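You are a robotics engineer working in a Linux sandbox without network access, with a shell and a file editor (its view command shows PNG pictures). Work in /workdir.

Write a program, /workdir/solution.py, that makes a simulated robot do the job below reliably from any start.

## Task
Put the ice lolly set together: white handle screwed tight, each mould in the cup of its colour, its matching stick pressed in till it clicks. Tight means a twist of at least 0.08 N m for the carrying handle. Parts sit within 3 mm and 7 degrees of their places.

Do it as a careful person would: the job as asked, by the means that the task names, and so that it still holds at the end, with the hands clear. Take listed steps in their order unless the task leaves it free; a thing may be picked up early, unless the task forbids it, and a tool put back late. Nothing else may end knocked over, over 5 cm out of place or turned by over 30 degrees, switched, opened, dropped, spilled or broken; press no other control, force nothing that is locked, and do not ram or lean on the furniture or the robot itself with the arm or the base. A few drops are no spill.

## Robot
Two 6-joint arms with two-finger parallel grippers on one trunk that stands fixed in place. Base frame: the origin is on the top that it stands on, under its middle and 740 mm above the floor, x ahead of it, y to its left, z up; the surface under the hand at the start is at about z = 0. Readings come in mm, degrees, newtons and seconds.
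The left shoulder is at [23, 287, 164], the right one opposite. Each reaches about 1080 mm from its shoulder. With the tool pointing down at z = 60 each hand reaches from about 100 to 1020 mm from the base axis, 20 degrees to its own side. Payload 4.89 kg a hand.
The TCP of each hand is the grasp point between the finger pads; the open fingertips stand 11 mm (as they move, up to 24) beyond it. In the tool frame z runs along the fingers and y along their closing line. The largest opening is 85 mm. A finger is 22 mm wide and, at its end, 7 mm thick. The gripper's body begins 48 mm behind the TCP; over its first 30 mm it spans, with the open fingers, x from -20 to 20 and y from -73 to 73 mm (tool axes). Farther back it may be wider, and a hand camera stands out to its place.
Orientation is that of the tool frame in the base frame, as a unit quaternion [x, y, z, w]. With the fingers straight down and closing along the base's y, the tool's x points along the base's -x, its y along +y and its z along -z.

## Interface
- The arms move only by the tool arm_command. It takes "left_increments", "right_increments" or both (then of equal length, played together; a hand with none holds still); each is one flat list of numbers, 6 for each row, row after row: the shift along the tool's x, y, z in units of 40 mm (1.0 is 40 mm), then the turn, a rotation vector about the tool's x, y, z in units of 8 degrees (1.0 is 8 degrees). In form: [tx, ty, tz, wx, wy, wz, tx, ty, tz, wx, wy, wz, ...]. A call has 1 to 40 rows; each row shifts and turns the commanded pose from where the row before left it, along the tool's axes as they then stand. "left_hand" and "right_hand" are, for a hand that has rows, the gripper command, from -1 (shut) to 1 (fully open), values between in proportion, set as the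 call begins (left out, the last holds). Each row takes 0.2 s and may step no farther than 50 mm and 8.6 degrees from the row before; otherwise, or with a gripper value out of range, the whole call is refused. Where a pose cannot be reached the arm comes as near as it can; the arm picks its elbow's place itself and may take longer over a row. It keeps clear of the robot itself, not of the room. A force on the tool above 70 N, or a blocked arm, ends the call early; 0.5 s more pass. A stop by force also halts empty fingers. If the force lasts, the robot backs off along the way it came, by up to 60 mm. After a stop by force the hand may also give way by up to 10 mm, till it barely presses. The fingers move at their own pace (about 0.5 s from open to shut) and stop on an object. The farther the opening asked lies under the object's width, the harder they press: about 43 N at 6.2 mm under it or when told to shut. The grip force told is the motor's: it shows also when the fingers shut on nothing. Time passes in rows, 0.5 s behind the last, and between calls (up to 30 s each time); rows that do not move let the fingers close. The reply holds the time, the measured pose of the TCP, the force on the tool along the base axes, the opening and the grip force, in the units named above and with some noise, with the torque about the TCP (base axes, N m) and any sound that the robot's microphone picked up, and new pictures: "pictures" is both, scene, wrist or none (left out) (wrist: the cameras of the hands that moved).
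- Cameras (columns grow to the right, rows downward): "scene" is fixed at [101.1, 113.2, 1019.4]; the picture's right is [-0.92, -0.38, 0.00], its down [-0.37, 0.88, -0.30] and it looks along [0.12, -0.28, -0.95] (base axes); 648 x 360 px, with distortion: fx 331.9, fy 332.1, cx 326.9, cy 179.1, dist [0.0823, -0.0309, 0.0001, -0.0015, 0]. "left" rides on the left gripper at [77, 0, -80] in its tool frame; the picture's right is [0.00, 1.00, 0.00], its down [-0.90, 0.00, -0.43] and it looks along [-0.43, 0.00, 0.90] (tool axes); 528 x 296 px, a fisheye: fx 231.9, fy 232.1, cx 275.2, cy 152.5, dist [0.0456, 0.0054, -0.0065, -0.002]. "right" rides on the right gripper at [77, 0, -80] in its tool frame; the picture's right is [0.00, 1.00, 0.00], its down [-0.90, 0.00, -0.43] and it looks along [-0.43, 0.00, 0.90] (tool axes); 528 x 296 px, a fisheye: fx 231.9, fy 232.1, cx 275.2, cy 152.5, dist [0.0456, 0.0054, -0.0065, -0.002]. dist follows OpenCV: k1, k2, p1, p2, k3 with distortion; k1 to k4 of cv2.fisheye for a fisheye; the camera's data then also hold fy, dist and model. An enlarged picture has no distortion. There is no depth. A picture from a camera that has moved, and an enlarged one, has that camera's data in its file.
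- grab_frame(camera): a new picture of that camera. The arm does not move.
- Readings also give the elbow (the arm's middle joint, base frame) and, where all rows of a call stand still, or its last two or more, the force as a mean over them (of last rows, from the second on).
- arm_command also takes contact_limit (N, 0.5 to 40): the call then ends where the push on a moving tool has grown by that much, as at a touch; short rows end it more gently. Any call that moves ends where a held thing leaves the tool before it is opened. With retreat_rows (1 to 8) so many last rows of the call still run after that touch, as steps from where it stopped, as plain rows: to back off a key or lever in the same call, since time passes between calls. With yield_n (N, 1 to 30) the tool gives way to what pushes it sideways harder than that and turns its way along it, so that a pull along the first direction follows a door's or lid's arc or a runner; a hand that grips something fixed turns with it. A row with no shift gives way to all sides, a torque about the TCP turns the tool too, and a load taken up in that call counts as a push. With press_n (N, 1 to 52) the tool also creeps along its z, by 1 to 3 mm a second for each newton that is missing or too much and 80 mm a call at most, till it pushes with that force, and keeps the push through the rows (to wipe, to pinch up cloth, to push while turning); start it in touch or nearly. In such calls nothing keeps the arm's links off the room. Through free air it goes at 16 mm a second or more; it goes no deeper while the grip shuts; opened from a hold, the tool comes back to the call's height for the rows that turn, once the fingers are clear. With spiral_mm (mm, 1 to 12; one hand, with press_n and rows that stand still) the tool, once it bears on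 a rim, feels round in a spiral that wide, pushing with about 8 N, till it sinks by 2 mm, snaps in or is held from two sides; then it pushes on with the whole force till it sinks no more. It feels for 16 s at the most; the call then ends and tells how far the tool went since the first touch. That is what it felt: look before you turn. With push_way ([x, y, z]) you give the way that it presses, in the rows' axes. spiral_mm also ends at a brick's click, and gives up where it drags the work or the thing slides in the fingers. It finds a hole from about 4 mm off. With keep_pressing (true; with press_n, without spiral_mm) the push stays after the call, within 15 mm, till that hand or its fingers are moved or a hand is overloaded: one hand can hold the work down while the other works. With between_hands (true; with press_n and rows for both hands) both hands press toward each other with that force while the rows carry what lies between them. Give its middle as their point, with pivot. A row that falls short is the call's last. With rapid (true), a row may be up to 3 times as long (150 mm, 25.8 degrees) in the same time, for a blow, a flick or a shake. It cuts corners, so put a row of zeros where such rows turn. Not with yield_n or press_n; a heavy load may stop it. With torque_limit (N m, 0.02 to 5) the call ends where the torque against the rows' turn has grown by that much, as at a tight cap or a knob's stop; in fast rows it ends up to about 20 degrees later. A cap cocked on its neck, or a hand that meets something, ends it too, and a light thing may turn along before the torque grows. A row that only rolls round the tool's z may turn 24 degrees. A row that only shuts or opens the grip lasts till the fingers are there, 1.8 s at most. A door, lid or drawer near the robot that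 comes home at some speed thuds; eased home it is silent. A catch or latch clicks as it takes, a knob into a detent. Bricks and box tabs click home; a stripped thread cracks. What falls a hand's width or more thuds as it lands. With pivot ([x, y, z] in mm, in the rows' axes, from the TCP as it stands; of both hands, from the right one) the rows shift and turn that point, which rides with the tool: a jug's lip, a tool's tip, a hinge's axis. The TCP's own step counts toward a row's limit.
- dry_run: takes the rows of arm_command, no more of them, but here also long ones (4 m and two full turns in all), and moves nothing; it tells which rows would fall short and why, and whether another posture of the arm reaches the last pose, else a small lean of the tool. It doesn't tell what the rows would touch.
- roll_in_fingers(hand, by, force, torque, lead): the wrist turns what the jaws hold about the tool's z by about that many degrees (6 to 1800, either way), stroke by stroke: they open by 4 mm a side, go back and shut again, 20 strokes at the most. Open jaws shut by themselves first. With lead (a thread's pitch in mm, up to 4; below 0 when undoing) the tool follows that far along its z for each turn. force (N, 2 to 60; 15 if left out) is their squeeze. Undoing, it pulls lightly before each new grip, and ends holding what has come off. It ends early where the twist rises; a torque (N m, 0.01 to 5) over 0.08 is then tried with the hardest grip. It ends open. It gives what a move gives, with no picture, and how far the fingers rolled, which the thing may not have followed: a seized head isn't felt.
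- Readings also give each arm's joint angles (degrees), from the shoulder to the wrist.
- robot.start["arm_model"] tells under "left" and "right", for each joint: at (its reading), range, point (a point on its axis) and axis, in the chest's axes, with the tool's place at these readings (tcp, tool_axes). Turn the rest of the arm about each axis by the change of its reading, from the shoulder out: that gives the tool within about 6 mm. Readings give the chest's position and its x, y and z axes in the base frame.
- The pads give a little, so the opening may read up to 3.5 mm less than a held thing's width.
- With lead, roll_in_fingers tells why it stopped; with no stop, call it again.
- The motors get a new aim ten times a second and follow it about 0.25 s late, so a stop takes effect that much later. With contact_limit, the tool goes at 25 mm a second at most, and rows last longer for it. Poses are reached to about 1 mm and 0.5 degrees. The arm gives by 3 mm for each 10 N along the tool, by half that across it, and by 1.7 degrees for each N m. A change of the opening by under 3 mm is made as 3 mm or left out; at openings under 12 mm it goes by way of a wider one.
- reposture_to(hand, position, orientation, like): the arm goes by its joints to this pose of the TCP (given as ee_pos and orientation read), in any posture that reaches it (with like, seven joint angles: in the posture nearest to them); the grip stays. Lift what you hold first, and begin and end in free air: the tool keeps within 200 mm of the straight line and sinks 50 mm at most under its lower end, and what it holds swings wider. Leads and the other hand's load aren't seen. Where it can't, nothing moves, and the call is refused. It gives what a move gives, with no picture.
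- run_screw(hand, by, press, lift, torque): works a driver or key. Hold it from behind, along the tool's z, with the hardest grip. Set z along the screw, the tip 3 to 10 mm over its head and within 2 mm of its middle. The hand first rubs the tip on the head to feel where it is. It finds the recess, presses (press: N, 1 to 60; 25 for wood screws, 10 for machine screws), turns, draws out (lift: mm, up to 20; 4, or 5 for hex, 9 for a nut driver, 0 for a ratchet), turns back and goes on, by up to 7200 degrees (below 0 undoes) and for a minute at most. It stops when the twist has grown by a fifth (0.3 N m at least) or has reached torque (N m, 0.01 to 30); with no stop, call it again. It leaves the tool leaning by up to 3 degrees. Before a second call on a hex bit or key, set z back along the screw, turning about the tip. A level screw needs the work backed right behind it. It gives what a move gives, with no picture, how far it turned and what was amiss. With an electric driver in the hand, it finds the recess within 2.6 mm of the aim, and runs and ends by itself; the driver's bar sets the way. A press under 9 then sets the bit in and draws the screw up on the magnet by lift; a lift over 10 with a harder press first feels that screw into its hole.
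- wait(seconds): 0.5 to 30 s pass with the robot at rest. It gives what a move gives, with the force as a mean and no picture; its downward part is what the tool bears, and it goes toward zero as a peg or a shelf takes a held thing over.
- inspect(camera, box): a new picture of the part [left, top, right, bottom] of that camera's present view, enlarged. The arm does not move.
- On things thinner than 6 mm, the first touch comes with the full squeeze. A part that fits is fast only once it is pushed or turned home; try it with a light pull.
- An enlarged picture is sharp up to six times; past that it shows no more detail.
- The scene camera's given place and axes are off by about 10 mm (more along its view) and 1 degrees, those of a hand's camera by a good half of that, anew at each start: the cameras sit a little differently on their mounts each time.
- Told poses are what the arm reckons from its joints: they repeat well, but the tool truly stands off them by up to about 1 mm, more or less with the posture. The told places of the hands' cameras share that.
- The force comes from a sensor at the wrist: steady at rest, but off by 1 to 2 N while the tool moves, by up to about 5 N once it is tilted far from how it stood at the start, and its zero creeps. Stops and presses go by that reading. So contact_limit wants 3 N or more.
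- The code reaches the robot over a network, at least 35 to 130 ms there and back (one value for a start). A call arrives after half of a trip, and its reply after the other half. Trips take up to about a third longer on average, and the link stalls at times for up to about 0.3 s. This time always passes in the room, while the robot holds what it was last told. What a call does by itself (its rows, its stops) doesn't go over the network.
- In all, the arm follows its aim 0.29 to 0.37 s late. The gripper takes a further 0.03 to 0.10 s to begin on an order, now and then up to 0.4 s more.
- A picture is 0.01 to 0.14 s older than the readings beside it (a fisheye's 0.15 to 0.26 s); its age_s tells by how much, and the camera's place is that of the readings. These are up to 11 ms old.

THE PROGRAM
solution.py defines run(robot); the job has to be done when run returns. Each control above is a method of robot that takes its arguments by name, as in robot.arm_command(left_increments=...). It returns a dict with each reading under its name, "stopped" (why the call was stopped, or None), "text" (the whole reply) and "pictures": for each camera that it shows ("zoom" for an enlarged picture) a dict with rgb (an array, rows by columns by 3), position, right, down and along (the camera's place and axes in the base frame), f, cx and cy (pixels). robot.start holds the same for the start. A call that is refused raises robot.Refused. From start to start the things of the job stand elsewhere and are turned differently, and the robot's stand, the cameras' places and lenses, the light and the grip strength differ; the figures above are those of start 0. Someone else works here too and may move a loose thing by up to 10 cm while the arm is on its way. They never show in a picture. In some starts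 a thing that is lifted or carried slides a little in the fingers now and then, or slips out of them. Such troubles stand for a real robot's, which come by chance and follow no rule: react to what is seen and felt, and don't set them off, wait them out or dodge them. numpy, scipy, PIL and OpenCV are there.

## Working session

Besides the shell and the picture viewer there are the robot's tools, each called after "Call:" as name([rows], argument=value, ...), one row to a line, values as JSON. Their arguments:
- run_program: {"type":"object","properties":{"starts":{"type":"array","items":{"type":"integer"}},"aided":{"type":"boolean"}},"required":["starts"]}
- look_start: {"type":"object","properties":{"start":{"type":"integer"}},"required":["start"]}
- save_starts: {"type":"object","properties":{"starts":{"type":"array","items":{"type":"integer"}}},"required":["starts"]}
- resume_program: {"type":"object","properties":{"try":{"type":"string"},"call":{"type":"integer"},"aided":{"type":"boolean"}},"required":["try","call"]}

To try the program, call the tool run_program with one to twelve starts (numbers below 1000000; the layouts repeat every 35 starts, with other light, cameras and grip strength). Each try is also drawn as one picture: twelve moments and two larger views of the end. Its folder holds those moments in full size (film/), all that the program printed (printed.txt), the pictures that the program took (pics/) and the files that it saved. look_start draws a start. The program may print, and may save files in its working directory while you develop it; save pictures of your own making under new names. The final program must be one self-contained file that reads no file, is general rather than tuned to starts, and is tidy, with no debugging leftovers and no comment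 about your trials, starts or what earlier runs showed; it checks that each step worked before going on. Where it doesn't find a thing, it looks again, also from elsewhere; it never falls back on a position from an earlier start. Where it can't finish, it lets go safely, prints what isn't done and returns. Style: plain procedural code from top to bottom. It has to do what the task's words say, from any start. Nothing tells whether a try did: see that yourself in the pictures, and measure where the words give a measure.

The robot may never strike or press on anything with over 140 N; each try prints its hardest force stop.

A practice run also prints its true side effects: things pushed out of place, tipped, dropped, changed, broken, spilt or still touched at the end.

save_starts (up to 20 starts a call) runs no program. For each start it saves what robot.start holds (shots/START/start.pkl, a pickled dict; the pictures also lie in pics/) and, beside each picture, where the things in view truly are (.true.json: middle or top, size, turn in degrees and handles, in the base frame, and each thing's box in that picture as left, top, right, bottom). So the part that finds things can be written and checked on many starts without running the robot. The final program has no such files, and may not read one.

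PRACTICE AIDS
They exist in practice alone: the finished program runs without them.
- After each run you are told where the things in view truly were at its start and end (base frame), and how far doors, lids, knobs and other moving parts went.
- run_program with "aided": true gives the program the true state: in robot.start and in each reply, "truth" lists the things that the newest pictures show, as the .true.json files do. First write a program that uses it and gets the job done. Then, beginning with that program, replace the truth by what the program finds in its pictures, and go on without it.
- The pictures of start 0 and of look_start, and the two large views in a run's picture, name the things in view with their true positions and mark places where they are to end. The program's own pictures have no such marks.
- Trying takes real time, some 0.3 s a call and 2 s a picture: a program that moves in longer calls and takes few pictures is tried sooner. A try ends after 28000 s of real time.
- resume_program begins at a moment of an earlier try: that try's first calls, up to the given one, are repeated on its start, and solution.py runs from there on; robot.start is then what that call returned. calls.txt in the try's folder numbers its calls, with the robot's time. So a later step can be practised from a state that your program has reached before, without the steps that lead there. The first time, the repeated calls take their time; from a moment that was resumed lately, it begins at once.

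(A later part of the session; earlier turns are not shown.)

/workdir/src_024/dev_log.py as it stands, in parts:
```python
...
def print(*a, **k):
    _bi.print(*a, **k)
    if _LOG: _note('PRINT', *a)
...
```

View /workdir/runs/025_start222/film.png

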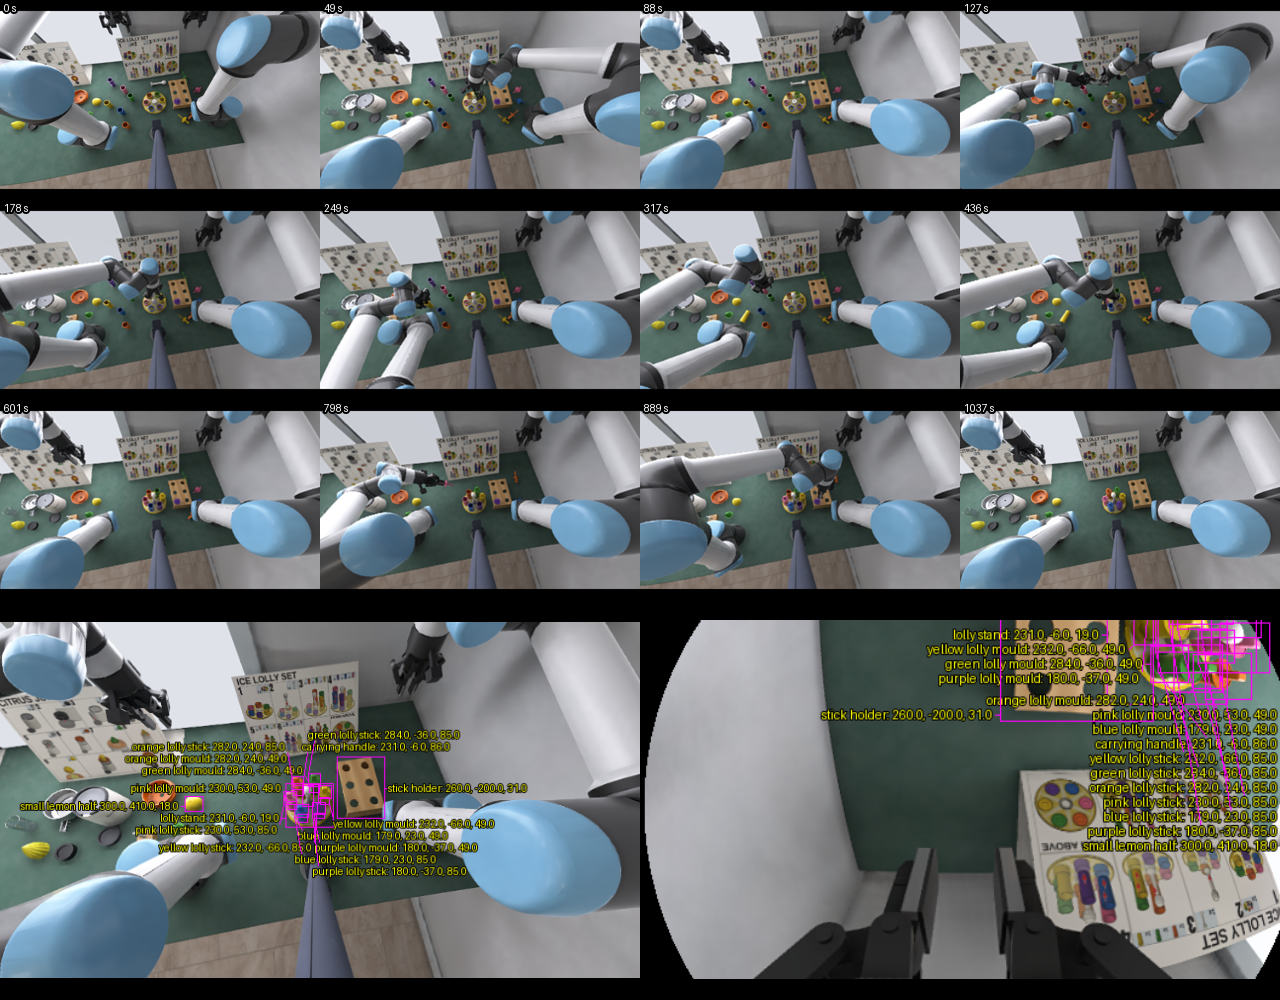

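```bash
cd /workdir && sed -n 1130,1513p solution.py
```

```text
SLID = (4, 2, 4, 0.7, 5, 0.5)


def raise_hand(robot, hand, height):
    """Takes the tool straight up, as near to that height as it gets."""
    pose = tool_pose(hand)
    goals = np.array([shift(z=rise) @ pose for rise in np.arange(0, max(height - pose[2, 3], 0) + 10, 10)])
    q, good = solve(hand, goals, joints(hand))
    gaps = np.where(good, clearance(hand, q, now[hand + "_width"], held.get(hand), ignore=["stand", *done]), -1000)
    blocked = np.flatnonzero(gaps < min(gaps[0] - 2, 1))
    last = blocked[0] - 1 if len(blocked) else len(goals) - 1
    if last > 0:
        slide(robot, hand, goals[last], step=30)


def back_off(robot, hand, distance):
    slide(robot, hand, tool_pose(hand) @ shift(z=-distance))


def held_pose(hand):
    return tool_pose(hand) @ held[hand][1]


def has_hold(robot, hand):
    """Whether there is something between the fingers.  If they do not press, they are shut anew first."""
    if now[hand + "_grip_force"] < 8:
        set_opening(robot, hand, 0)
    return now[hand + "_width"] > 2.5


def check_hold(robot, hand):
    if not has_hold(robot, hand):
        raise Failed(f"the {held.pop(hand)[0]} has left the {hand} hand")


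def grip(robot, hand, name, pose):
    """Shuts the fingers on a part, which they centre and square.  Tells whether they have it."""
    in_hand = inv(tool_pose(hand)) @ pose
    width = set_opening(robot, hand, 0)
    axis = unit(in_hand[:3, 2] * [1, 0, 1])
    spot = np.dot([0, 0, 10] - in_hand[:3, 3], axis)
    least, most = {"mould": (28, 42), "stick": (10, 22) if spot > 0 else (2.5, 12),
                   "handle": (25, 38) if spot > 25 else (12, 19)}[kind(name)]
    if not least < width < most:
        return False
    edgewise = kind(name) == "stick" and width > (15 if spot > 0 else 7)
    held[hand] = (name, frame(in_hand[:3, 3] * [1, 0, 1], axis, [0, 1, 0] if edgewise else np.cross([0, 1, 0], axis)))
    return True


def let_go(robot, hand, opening):
    set_opening(robot, hand, opening)
    things[held[hand][0]] = held_pose(hand)
    del held[hand]


def find_in_hand(views, hand):
    """Measures how a part sits in the fingers: much as before, unless it has plainly slid.  Tells if it is seen."""
    name, in_hand = held[hand]
    tool = tool_pose(hand)
    pose = fit(views, name, tool @ in_hand, AS_GRIPPED, tool, reaches=(4, 3, 2, 2, 1.5, 1, 1))
    to_beat = support(views, name, pose) + 0.12
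    if to_beat < 0.85:
        offsets = np.mgrid[-15:16:3, 0:1, -12:31:3].reshape(3, -1).T @ tool[:3, :3].T
        swung = [tool @ shift(z=10) @ turn(y=swing) @ shift(z=-10) @ in_hand for swing in range(-42, 43, 7)]
        rough = sorted((match(views, name, start, offsets) for start in swung), key=lambda option: -option[0])[:3]
        for start in [pose] + [start for _, start in rough]:
            slid = fit(views, name, start, SLID, tool)
            if support(views, name, slid) > to_beat:
                pose, to_beat = slid, support(views, name, slid)
    seen = support(views, name, pose) > 0.3
    if seen:
        held[hand] = (name, inv(tool) @ pose)
    return seen


def pick_up(robot, name):
    """Takes hold of a loose part, after a close look at it.  Gives the hand."""
    for _ in range(3):
        hand, grasp, opening = choose_grasp(robot, name)
        set_opening(robot, hand, opening)
        planned = things[name]
        travel(robot, hand, planned @ grasp @ shift(z=-100), rest=0)
        slide(robot, hand, planned @ grasp @ shift(z=-LOOK_GAP), rest=2)
        views = [close_view(robot, hand, extent(name, planned), 8)]
        pose = fit(views, name, planned, (9, 9, 0.3, 0.5, 0.5, 9))
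        if support(views, name, pose) < 0.42:
            raise Failed(f"the {name} is not where it was")
        things[name] = pose
        if alike(planned, pose, 5, 8):
            break
        back_off(robot, hand, 60)
    goal = things[name] @ grasp
    slide(robot, hand, goal @ shift(z=-LOOK_GAP), rest=0)
    slide(robot, hand, goal, step=5, contact_limit=4)
    if not alike(tool_pose(hand), goal, 4, 3):
        back_off(robot, hand, LOOK_GAP)
        raise Failed(f"something is in the way of the {name}")
    if not grip(robot, hand, name, things[name]):
        set_opening(robot, hand, max(opening, now[hand + "_width"] + 10))
        back_off(robot, hand, LOOK_GAP)
        raise Failed(f"the {hand} hand missed the {name}")
    del things[name]
    return hand


def lift(robot, hand):
    """Lifts a part that has just been gripped till it hangs clear of the others."""
    follow(robot, hand, way_out(hand, tool_pose(hand), *held[hand]), rest=0)
    check_hold(robot, hand)
    raise_hand(robot, hand, tool_pose(hand)[2, 3] + 95 - lowest(held[hand][0], held_pose(hand)))
    check_hold(robot, hand)


def put_down(robot, hand):
    """Sets a held part down on a free spot of the table."""
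    name, in_hand = held[hand]
    park(robot, OTHER[hand])
    attitude = turn(y=180)
    if held_by_top(in_hand):
        attitude = turn(y=120) if kind(name) == "stick" else inv(in_hand @ shift(*inv(in_hand)[:3, 3]))
    height = 25 - lowest(name, attitude @ in_hand)
    goals = np.array([shift(x, y, height) @ turn(z=heading) @ attitude for heading in range(0, 360, 60)
                      for x in range(160, 441, 40) for y in range(-400, 201, 40)])
    middles = (goals @ in_hand)[:, :3, 3] * [1, 1, 0] + 20 * UP
    room = np.min([distance_to(other, pose, middles) - 50 for other, pose in things.items()], axis=0)
    room = np.minimum(room, rate(hand, [shift(z=rise) @ goals for rise in (80, 0, -25)], 85) + 15)
    goal = goals[np.argmax(np.minimum(room, 50) - np.linalg.norm(middles - tool_pose(hand)[:3, 3], axis=1) / 30)]
    travel(robot, hand, shift(z=80) @ goal)
    slide(robot, hand, shift(z=15) @ goal, rest=0)
    slide(robot, hand, shift(z=-35) @ goal, step=4, contact_limit=3)
    let_go(robot, hand, now[hand + "_width"] + 25)
    back_off(robot, hand, LOOK_GAP)
    raise_hand(robot, hand, 200)


def meet(robot, giver):
    """Holds a part out to the other hand, which comes up and looks.  Gives that hand's grasp, in the part's frame."""
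    name, taker = held[giver][0], OTHER[giver]
    for _ in range(3):
        park(robot, taker)
        meeting = choose_meeting(giver)
        if meeting is None:
            break
        pose, grasp = meeting
        set_opening(robot, taker, TOP_GRASP[kind(name)][1] + 8)
        travel(robot, giver, pose @ inv(held[giver][1]))
        travel(robot, taker, pose @ grasp @ shift(z=-100), rest=0)
        slide(robot, taker, pose @ grasp @ shift(z=-LOOK_GAP), rest=2)
        seen = has_hold(robot, giver) and find_in_hand([close_view(robot, taker, extent(name, pose), 12)], giver)
        if seen and alike(pose, held_pose(giver), 8, 8):
            return grasp
        back_off(robot, taker, 60)
        check_hold(robot, giver)
    put_down(robot, giver)
    raise Failed(f"the {name} has to be taken anew")


def hand_over(robot, giver):
    """Passes a part to the other hand, which takes it by its top end.  Gives that hand."""
    name, taker = held[giver][0], OTHER[giver]
    grasp = meet(robot, giver)
    goal, opening = held_pose(giver) @ grasp, now[taker + "_width"]
    slide(robot, taker, goal @ shift(z=-LOOK_GAP), rest=0)
    slide(robot, taker, goal, step=5, contact_limit=4)
    if not (alike(tool_pose(taker), goal, 5, 3) and grip(robot, taker, name, held_pose(giver))):
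        set_opening(robot, taker, opening)
        back_off(robot, taker, 80)
        raise Failed(f"the {taker} hand did not get the {name}")
    set_opening(robot, giver, now[giver + "_width"] + 20)
    del held[giver]
    back_off(robot, giver, 70)
    check_hold(robot, taker)
    return taker


# ---------------------------------------------------------------- setting parts in

def find_stand_again(views):
    """Fits the stand's place anew: much as before, unless it has plainly moved or turned."""
    moved = fit(views, "stand", things["stand"], ON_TABLE)
    span = 12 if support(views, "cups", moved) > 0.45 else 180
    turned = max((moved @ turn(z=yaw) for yaw in range(-span, span, 2)), key=lambda pose: support(views, "cups", pose))
    poses = [fit(views, "stand", pose, ON_TABLE, reaches=(2, 1.5, 1, 1)) for pose in (things["stand"], turned)]
    shares = np.array([support(views, "stand", pose) + support(views, "cups", pose) for pose in poses]) + [0.1, 0]
    if shares.max() < 0.6:
        raise Failed("the stand is not where it was")
    move_stand(poses[shares.argmax()])


def look_at_stand(robot, hand, points):
    """Takes a close view of the stand and of the points, and fits the stand's place anew."""
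    views = [close_view(robot, hand, np.vstack([extent("stand", things["stand"]), points]))]
    find_stand_again(views)
    return views


def aim(robot, hand):
    """Brings a held part over its place, by what the camera sees of both.  Gives the tool's pose at the seat."""
    name = held[hand][0]
    park(robot, OTHER[hand])
    check_hold(robot, hand)
    seen = find_in_hand([close_view(robot, hand, extent(name, held_pose(hand)), 12)], hand)
    roll = choose_roll(hand) if seen else None
    if roll is None:
        put_down(robot, hand)
        raise Failed(f"the {name} has to be taken anew")
    seat, hover = place(name) @ turn(z=roll), shift(z=ENTRY[kind(name)] + HOVER)
    travel(robot, hand, shift(z=max(73, 150 - seat[2, 3])) @ seat @ inv(held[hand][1]), rest=2)
    for _ in range(5):
        check_hold(robot, hand)
        stand = things["stand"]
        views = look_at_stand(robot, hand, extent(name, held_pose(hand)))
        if not alike(stand, things["stand"], 20, 20):
            raise Failed("the stand has moved")
        find_in_hand(views, hand)
        seat = place(name) @ turn(z=roll)
        if kind(name) == "stick":
            mould = name.replace("stick", "mould")
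            found = fit(views, mould, place(mould), (1, 1, 0.1, 1, 1, 0.1), reaches=(3, 2, 1.5, 1, 1))
            seat[:2, 3] = (found @ shift(z=41))[:2, 3]
        if alike(hover @ seat, held_pose(hand), 4, 4):
            break
        slide(robot, hand, hover @ seat @ inv(held[hand][1]), rest=2)
    return seat @ inv(held[hand][1])


def height_over_seat(hand):
    return held_pose(hand)[2, 3] - SEAT_HEIGHT[kind(held[hand][0])]


def press(robot, hand, force, **options):
    """Pushes straight down."""
    follow(robot, hand, [], press_n=force, push_way=list(-tool_pose(hand)[2, :3]), **options)


def set_in(robot, hand):
    """Lowers a held part into its place, till it bears there."""
    name = held[hand][0]
    clicked.discard(name)
    for _ in range(3):
        goal = aim(robot, hand)
        slide(robot, hand, shift(z=tool_pose(hand)[2, 3] - goal[2, 3]) @ goal, rest=0)
        slide(robot, hand, shift(z=ENTRY[kind(name)] + 6) @ goal)
        touched = slide(robot, hand, shift(z=-8) @ goal, step=3, contact_limit=5)
        check_hold(robot, hand)
        if touched and name not in clicked and height_over_seat(hand) > (9 if kind(name) == "handle" else 4):
            press(robot, hand, 10, rest=3, spiral_mm=4)
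            check_hold(robot, hand)
        if name in clicked or (touched and height_over_seat(hand) < 9):
            return
        slide(robot, hand, shift(z=ENTRY[kind(name)] + HOVER - height_over_seat(hand)) @ tool_pose(hand))
    raise Failed(f"the {name} does not go in")


def press_home(robot, hand):
    """Presses a stick in, harder each time, till it clicks."""
    name = held[hand][0]
    for force in (12, 22, 35):
        if name not in clicked:
            press(robot, hand, force, rest=8)
    return name in clicked


def twist(robot, hand, degrees, step, **options):
    """Rolls the tool about its own z.  Gives why it stopped, or None."""
    count = max(1, int(np.ceil(abs(degrees) / step)))
    rows = [0, 0, 0, 0, 0, float(degrees) / count / 8] * count + [0] * 12
    now.update(robot.arm_command(**{hand + "_increments": rows}, **options))
    return now["stopped"]


def grip_knob(robot, hand, over_knob):
    """Turns the open hand back and grips the handle's knob anew.  A grip on the way, at a right angle to the last one,
    centres the stand under the hand.  Gives the twist that the hand read while it was open."""
    for roll in (-80, -170):
        set_opening(robot, hand, TOP_GRASP["handle"][1])
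        slide(robot, hand, frame(over_knob, -UP, tool_pose(hand)[:3, 0]), rest=0)
        twist(robot, hand, roll - wrist_roll(hand), 24)
        resting = now[hand + "_ft_torque"][2]
        if not 26 < set_opening(robot, hand, 0) < 32:
            return None
    return resting


def screw_tight(robot, hand):
    """Screws the handle onto the stud, stroke by stroke.  The push keeps the stand from turning along."""
    start = tool_pose(hand)
    axis = frame((held_pose(hand) @ shift(z=-60))[:3, 3], -UP, start[:3, 0])
    first_turn = [axis @ turn(z=degrees) @ inv(axis) @ start
                  for degrees in np.arange(6, min(120, 170 - wrist_roll(hand)), 6)]
    at_end = follow(robot, hand, first_turn, press_n=8, torque_limit=0.15)
    over_knob = np.array([*axis[:2, 3], SEAT_HEIGHT["handle"] + top_grasp("handle", 0)[2, 3] + 3])
    for _ in range(9):
        resting = grip_knob(robot, hand, over_knob)
        if resting is None:
            break
        for _ in range(6 if at_end else 0):
            twist(robot, hand, 7, 2, press_n=12)
            if now[hand + "_ft_torque"][2] - resting > 0.2:
                return True
        at_end = twist(robot, hand, 165 - wrist_roll(hand), 9, press_n=10, torque_limit=0.15)
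    return False


def assemble(robot, name):
    """Takes a part from where it is to its place, makes it fast, and looks whether it sits there."""
    for hand in list(held):
        if held[hand][0] != name:
            put_down(robot, hand)
    if not held and name not in things:
        raise Failed(f"the {name} is not to be seen")
    seated = not held and near_place(name)
    hand = next(iter(held)) if held else pick_up(robot, name)
    if not seated:
        lift(robot, hand)
        if not held_by_top(held[hand][1]):
            hand = hand_over(robot, hand)
        set_in(robot, hand)
    fast = True
    if kind(name) == "handle":
        fast = screw_tight(robot, hand)
    elif kind(name) == "stick":
        fast = press_home(robot, hand) or seated
    let_go(robot, hand, TOP_GRASP[kind(name)][1])
    back_off(robot, hand, 45)
    if not fast:
        raise Failed(f"the {name} is not fast yet")
    done.add(name)
    things[name] = place(name)
    raise_hand(robot, hand, 190)
    if not in_place(look_at_stand(robot, hand, extent(name, place(name))), name):
        raise Failed(f"the {name} does not seem to sit in its place")


# ---------------------------------------------------------------- the job

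def next_part():
    """The part to go on with.  Of the first kind that is not finished: the one in a hand, else one that has fallen onto
    the stand, else the least troublesome."""
    todo = [name for name in PARTS if name not in done and setbacks[name] < PATIENCE
            and (kind(name) != "stick" or name.replace("stick", "mould") in done)]
    todo = [name for name in todo if kind(name) == kind(todo[0])]
    on_stand = [name for name in todo if name in things and np.hypot(*(things[name] - things["stand"])[:2, 3]) < 100]
    return min(todo, key=lambda name: (name not in in_hands(), setbacks[name] - 3 * (name in on_stand)), default=None)


def recover(robot):
    """After a step that failed: takes note of what the hands still hold, and raises them."""
    now.update(robot.wait(seconds=1))
    for hand in sorted(HANDS, key=lambda hand: hand in held):
        if hand in held and not has_hold(robot, hand):
            del held[hand]
        raise_hand(robot, hand, 200)


def run(robot):
    now.update(robot.start)
    load_arms(robot.start)
    load_cameras(robot.start)
    things.update(room=np.eye(4), walls=shift(760, -535), leaflet=shift(455) @ turn(y=36))
    for hand in HANDS:
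        slide(robot, hand, shift(z=max(0, 350 - tool_pose(hand)[2, 3])) @ tool_pose(hand), step=45)
    while setbacks["survey"] < PATIENCE:
        name = "survey"
        try:
            survey(robot)
            if not next_part():
                break
            while name := next_part():
                assemble(robot, name)
        except (Failed, robot.Refused) as trouble:
            print(f"{name}: {trouble}")
            setbacks[name] += 1
            recover(robot)
    for hand in HANDS:
        try:
            if hand in held:
                put_down(robot, hand)
            park(robot, hand)
        except (Failed, robot.Refused) as trouble:
            print(trouble)
    missing = [name for name in PARTS if name not in done]
    print("Not done: " + ", ".join(missing) if missing else "The set is put together.")
```

```bash
cd /workdir && cat > chk025.py <<'E'
import numpy as np
# stand x,y,yaw ; moulds ; handle ; sticks  (true end places, as told by the run)
D={
222:((231,-6,-89),[(232,-66),(284,-36),(282,24),(230,53),(179,23),(180,-37)]),
223:((190,8,81),[(200,67),(143,47),(133,-14),(181,-51),(237,-30),(246,29)]),
224:((301,-35,-89),[(302,-94),(354,-63),(353,-4),(300,25),(249,-5),(249,-65)]),
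225:((300,17,-89),[(301,-43),(353,-13),(352,47),(299,77),(248,46),(249,-14)]),
226:((260,-38,-171),[(200,-48),(239,-93),(298,-85),(319,-27),(281,19),(223,9)]),
227:((307,4,-89),[(309,-55),(360,-25),(359,36),(306,64),(255,33),(255,-27)]),
228:((281,-44,-25),[(335,-69),(330,-10),(276,15),(226,-19),(231,-79),(285,-104)]),
229:((330,-5,-161),[(273,-24),(319,-64),(375,-45),(387,15),(341,54),(285,34)]),
230:((300,15,-89),[(301,-45),(353,-15),(352,45),(298,75),(247,43),(249,-17)]),
231:((286,16,-86),[(290,-43),(340,-9),(336,51),(281,76),(232,42),(236,-17)]),
232:((294,-38,-89),[(295,-97),(347,-66),(346,-7),(293,23),(241,-10),(243,-69)]),
233:((218,-44,28),[(270,-15),(219,16),(166,-13),(164,-73),(215,-104),(268,-76)]),
}
for s,((x,y,a),m) in D.items():
    e=[np.hypot(p[0]-x-60*np.cos(np.radians(a+60*i)),p[1]-y-60*np.sin(np.radians(a+60*i))) for i,p in enumerate(m)]
    print(s,np.round(e,1))
E
python chk025.py; ls runs/025_start223/pics | head -40; sed -n 28,75p runs/025_start223/calls.txt | tr '\n' ';'
```

```text
222 [0.  1.1 1.  1.  0.5 0.4]
223 [0.7 1.3 1.1 0.5 0.4 0.5]
224 [1.  1.2 0.6 0.  1.  1.1]
225 [0.  1.1 1.1 0.  0.5 0.4]
226 [1.  1.1 0.4 1.6 1.1 0.8]
227 [1.4 0.5 1.2 0.  0.5 0.6]
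228 [0.5 0.4 0.8 0.7 1.  1.3]
229 [0.6 0.5 0.7 0.5 0.5 0.5]
230 [0.  1.1 1.1 1.  1.2 1.2]
231 [0.9 1.3 1.5 0.8 0.3 0.6]
232 [1.  1.2 0.6 1.  1.2 0.4]
233 [1.3 1.1 1.4 1.3 0.9 0.9]
000_left.json
000_left.png
000_right.json
000_right.png
000_scene.json
000_scene.png
006_right.json
006_right.png
008_right.json
008_right.png
011_right.json
011_right.png
013_right.json
013_right.png
017_left.json
017_left.png
020_left.json
020_left.png
023_left.json
023_left.png
025_left.json
025_left.png
028_zoom.json
028_zoom.png
030_zoom.json
030_zoom.png
034_zoom.json
034_zoom.png
037_zoom.json
037_zoom.png
048_zoom.json
048_zoom.png
067_left.json
067_left.png
069_left.json
069_left.png
072_left.json
072_left.png
074_left.json
074_left.png
28 63.6 s arm_command;29 63.7 s inspect;30 88.2 s arm_command;31 88.5 s dry_run;32 89.4 s dry_run;33 89.9 s dry_run;34 90.5 s dry_run;35 92.2 s arm_command;36 97.8 s arm_command;37 99.5 s arm_command;38 99.6 s inspect;39 100.6 s arm_command;40 103.2 s arm_command;41 104.8 s arm_command;42 107.5 s arm_command;43 108.6 s arm_command;44 120.4 s arm_command;45 123.3 s arm_command;46 124.5 s arm_command;47 127.7 s arm_command;48 129.2 s arm_command;49 130.4 s arm_command;50 132.2 s arm_command;51 133.7 s wait;52 140.2 s arm_command;53 140.3 s grab_frame;54 144.4 s arm_command;55 144.5 s grab_frame;56 150.8 s arm_command;57 150.9 s grab_frame;58 155.1 s arm_command;59 155.1 s grab_frame;60 158.6 s arm_command;61 160.8 s arm_command;62 160.9 s grab_frame;63 164.8 s arm_command;64 164.9 s grab_frame;65 171.2 s arm_command;66 171.3 s grab_frame;67 175.8 s arm_command;68 175.8 s grab_frame;69 186.9 s dry_run;70 188.6 s arm_command;71 190.3 s arm_command;72 192.0 s arm_command;73 192.1 s inspect;74 193.1 s arm_command;75 195.8 s arm_command;
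```

View /workdir/runs/025_start223/film.png

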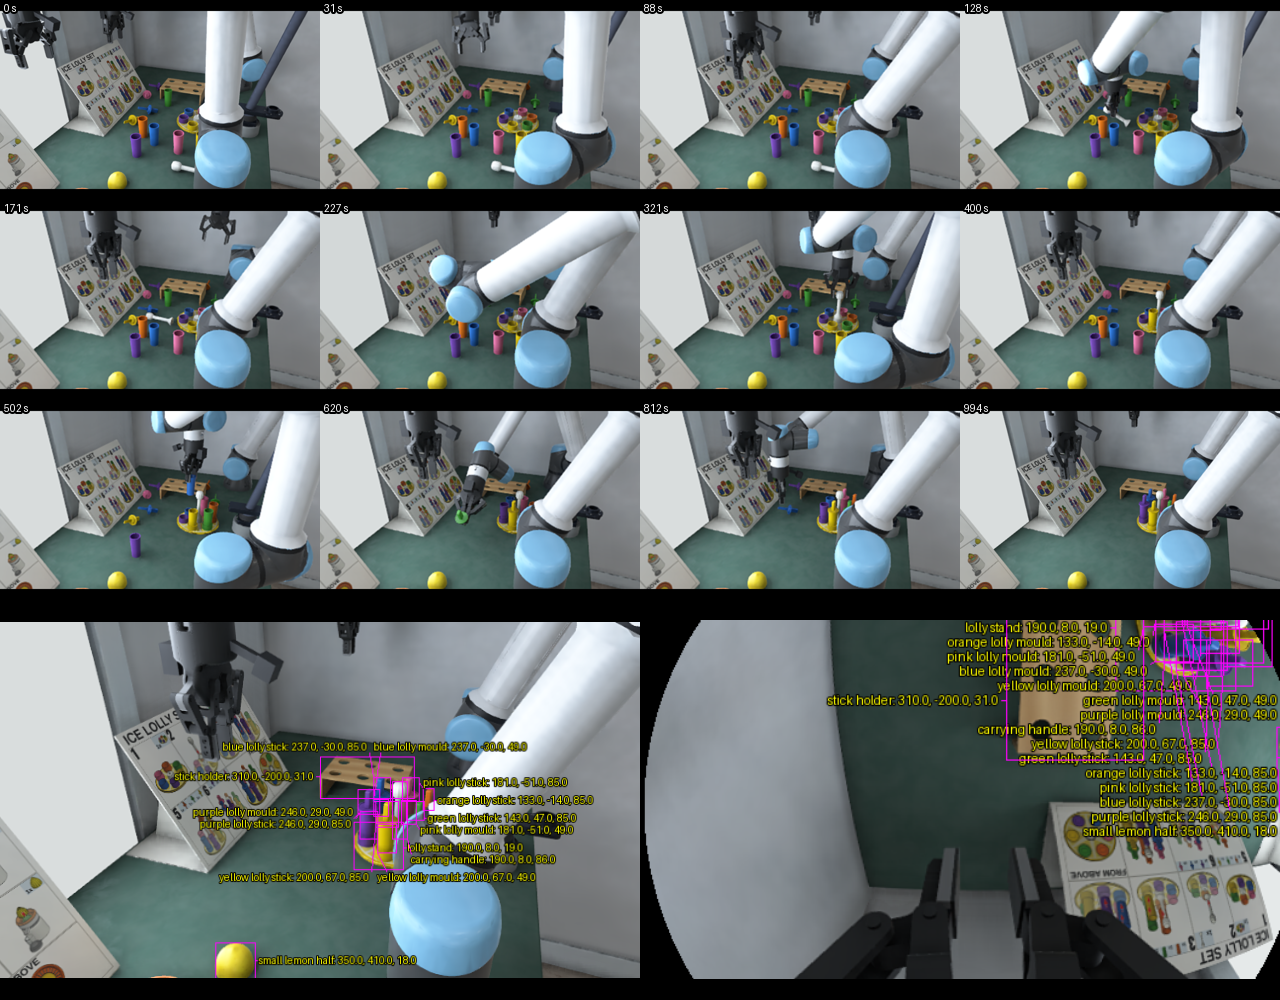

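View /workdir/runs/025_start225/film.png

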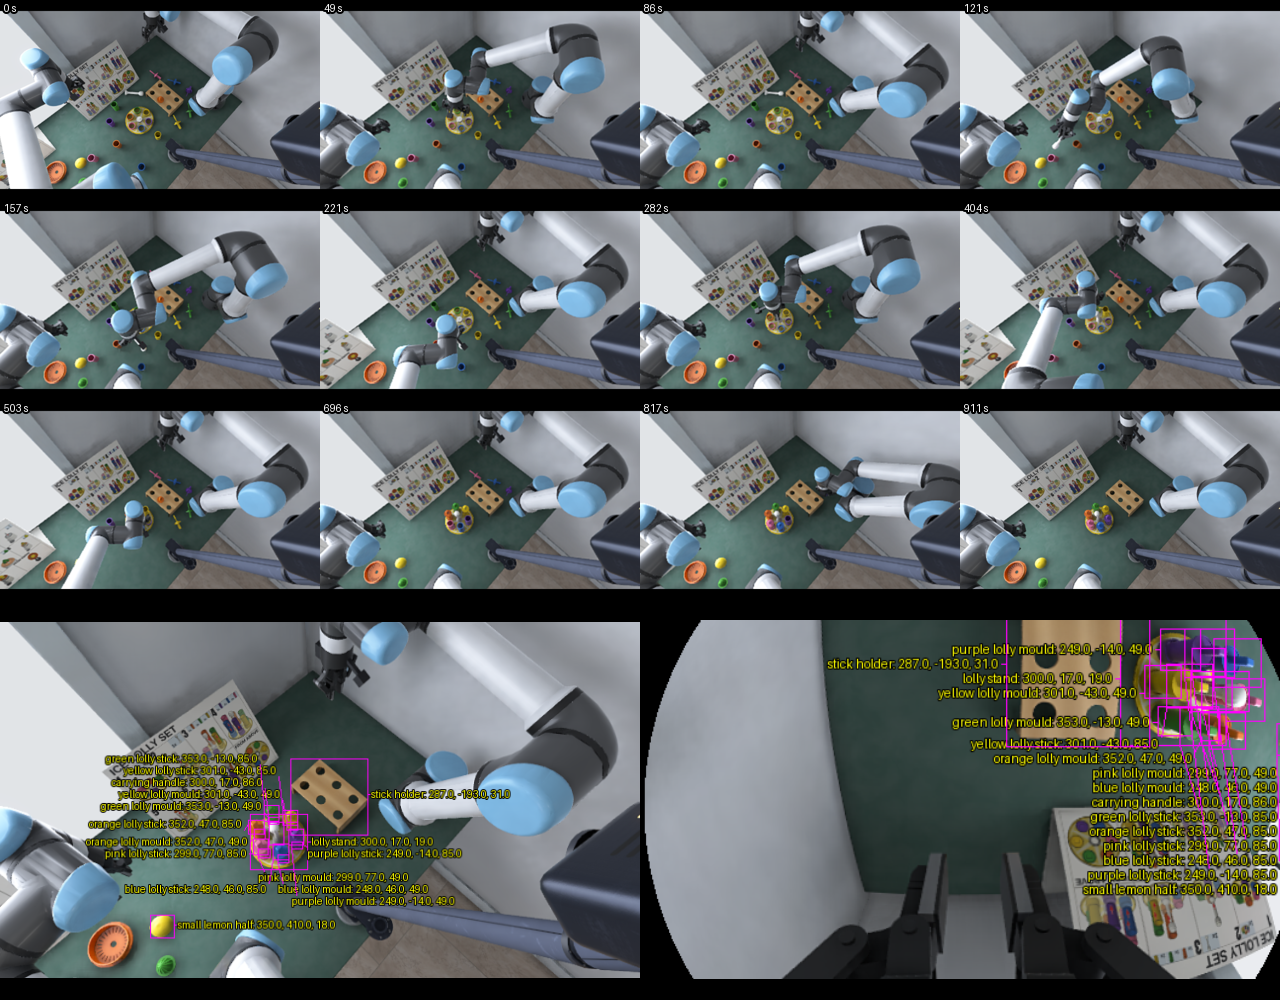

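View /workdir/runs/025_start230/film.png

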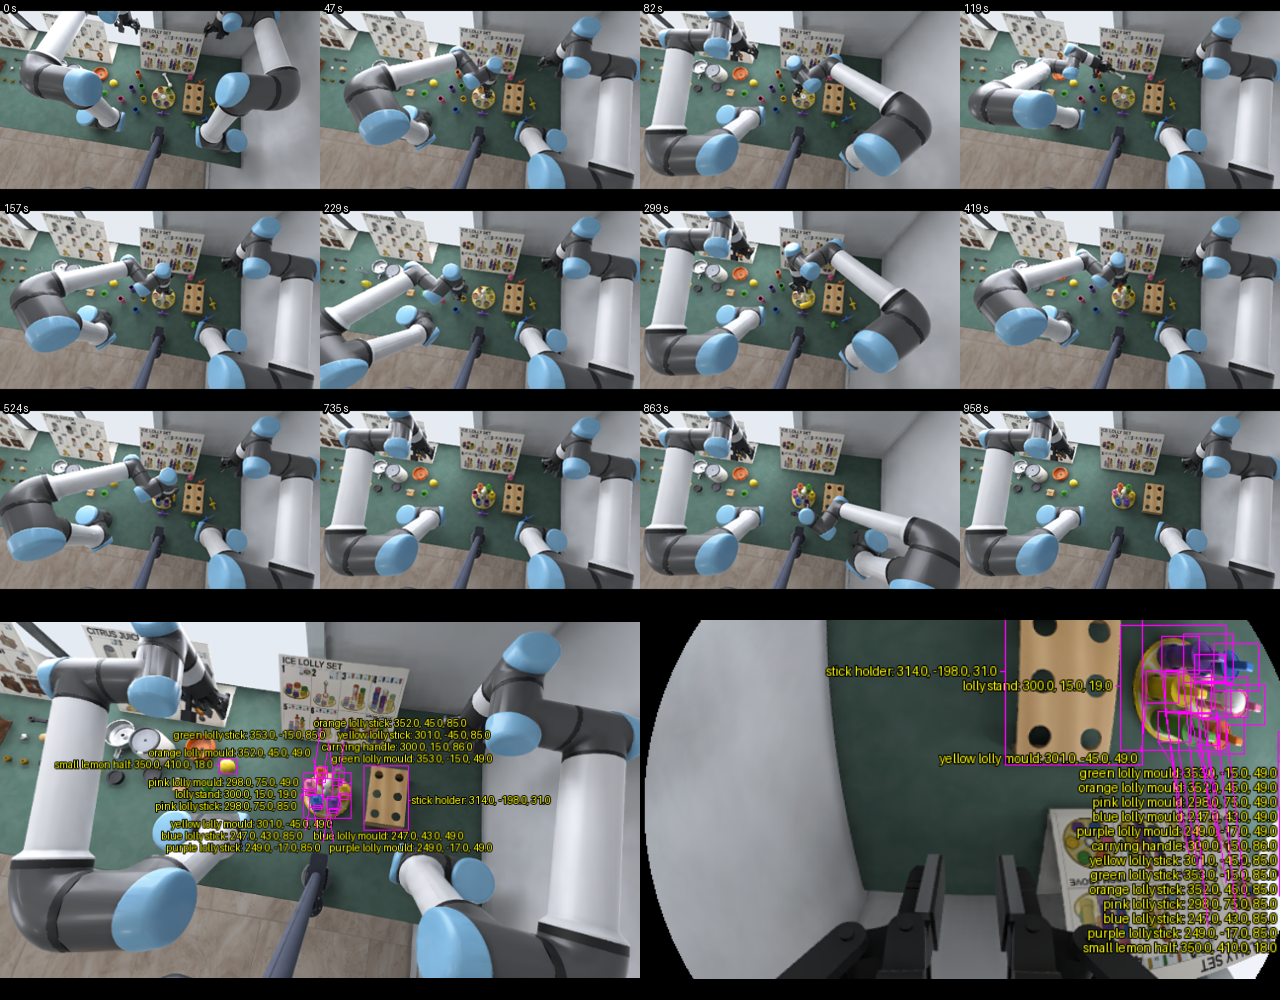

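```bash
cd /workdir && cat > ends.py <<'E'
import sys,glob,cv2,numpy as np
tiles=[]
for d in sorted(glob.glob(f'runs/{sys.argv[1]}_start*')):
    f=sorted(glob.glob(d+'/pics/*_zoom.png'))[-1]
    im=cv2.imread(f); h,w=im.shape[:2]; s=min(320/w,300/h); im=cv2.resize(im,(int(w*s),int(h*s)),interpolation=cv2.INTER_AREA)
    t=np.zeros((300,320,3),np.uint8); t[:im.shape[0],:im.shape[1]]=im
    cv2.putText(t,d.split('start')[1],(4,18),0,0.6,(255,255,255),2); tiles.append(t)
while len(tiles)%4: tiles.append(tiles[0]*0)
cv2.imwrite(f'ends_{sys.argv[1]}.png',np.vstack([np.hstack(tiles[i:i+4]) for i in range(0,len(tiles),4)]))
E
python ends.py 025; for s in 222 223 225; do echo $s; awk '{printf "%s:%s:%s ", $1,$2,$4}' runs/025_start$s/calls.txt | grep -o '\([^ ]* \)\{14\}[0-9]*:[0-9.]*:wait' ; done
```

```text
222
100:234.0:arm_command 101:234.1:inspect 102:235.1:dry_run 103:236.7:arm_command 104:243.9:arm_command 105:245.7:arm_command 106:245.7:inspect 107:246.7:arm_command 108:249.4:arm_command 109:251.6:arm_command 110:252.7:arm_command 111:254.3:arm_command 112:254.4:inspect 113:256.3:arm_command 114:257.9:wait
341:678.8:arm_command 342:680.5:arm_command 343:680.6:inspect 344:681.6:arm_command 345:684.1:arm_command 346:685.6:arm_command 347:686.9:arm_command 348:688.0:arm_command 349:695.8:arm_command 350:697.1:arm_command 351:700.4:arm_command 352:701.9:arm_command 353:703.2:arm_command 354:705.2:arm_command 355:706.8:wait
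223
37:99.5:arm_command 38:99.6:inspect 39:100.6:arm_command 40:103.2:arm_command 41:104.8:arm_command 42:107.5:arm_command 43:108.6:arm_command 44:120.4:arm_command 45:123.3:arm_command 46:124.5:arm_command 47:127.7:arm_command 48:129.2:arm_command 49:130.4:arm_command 50:132.2:arm_command 51:133.7:wait
225
54:129.7:arm_command 55:132.6:arm_command 56:133.9:arm_command 57:136.6:arm_command 58:138.3:arm_command 59:138.5:inspect 60:140.2:arm_command 61:143.0:arm_command 62:148.3:arm_command 63:149.6:arm_command 64:151.9:arm_command 65:153.5:arm_command 66:154.8:arm_command 67:156.6:arm_command 68:158.1:wait
```

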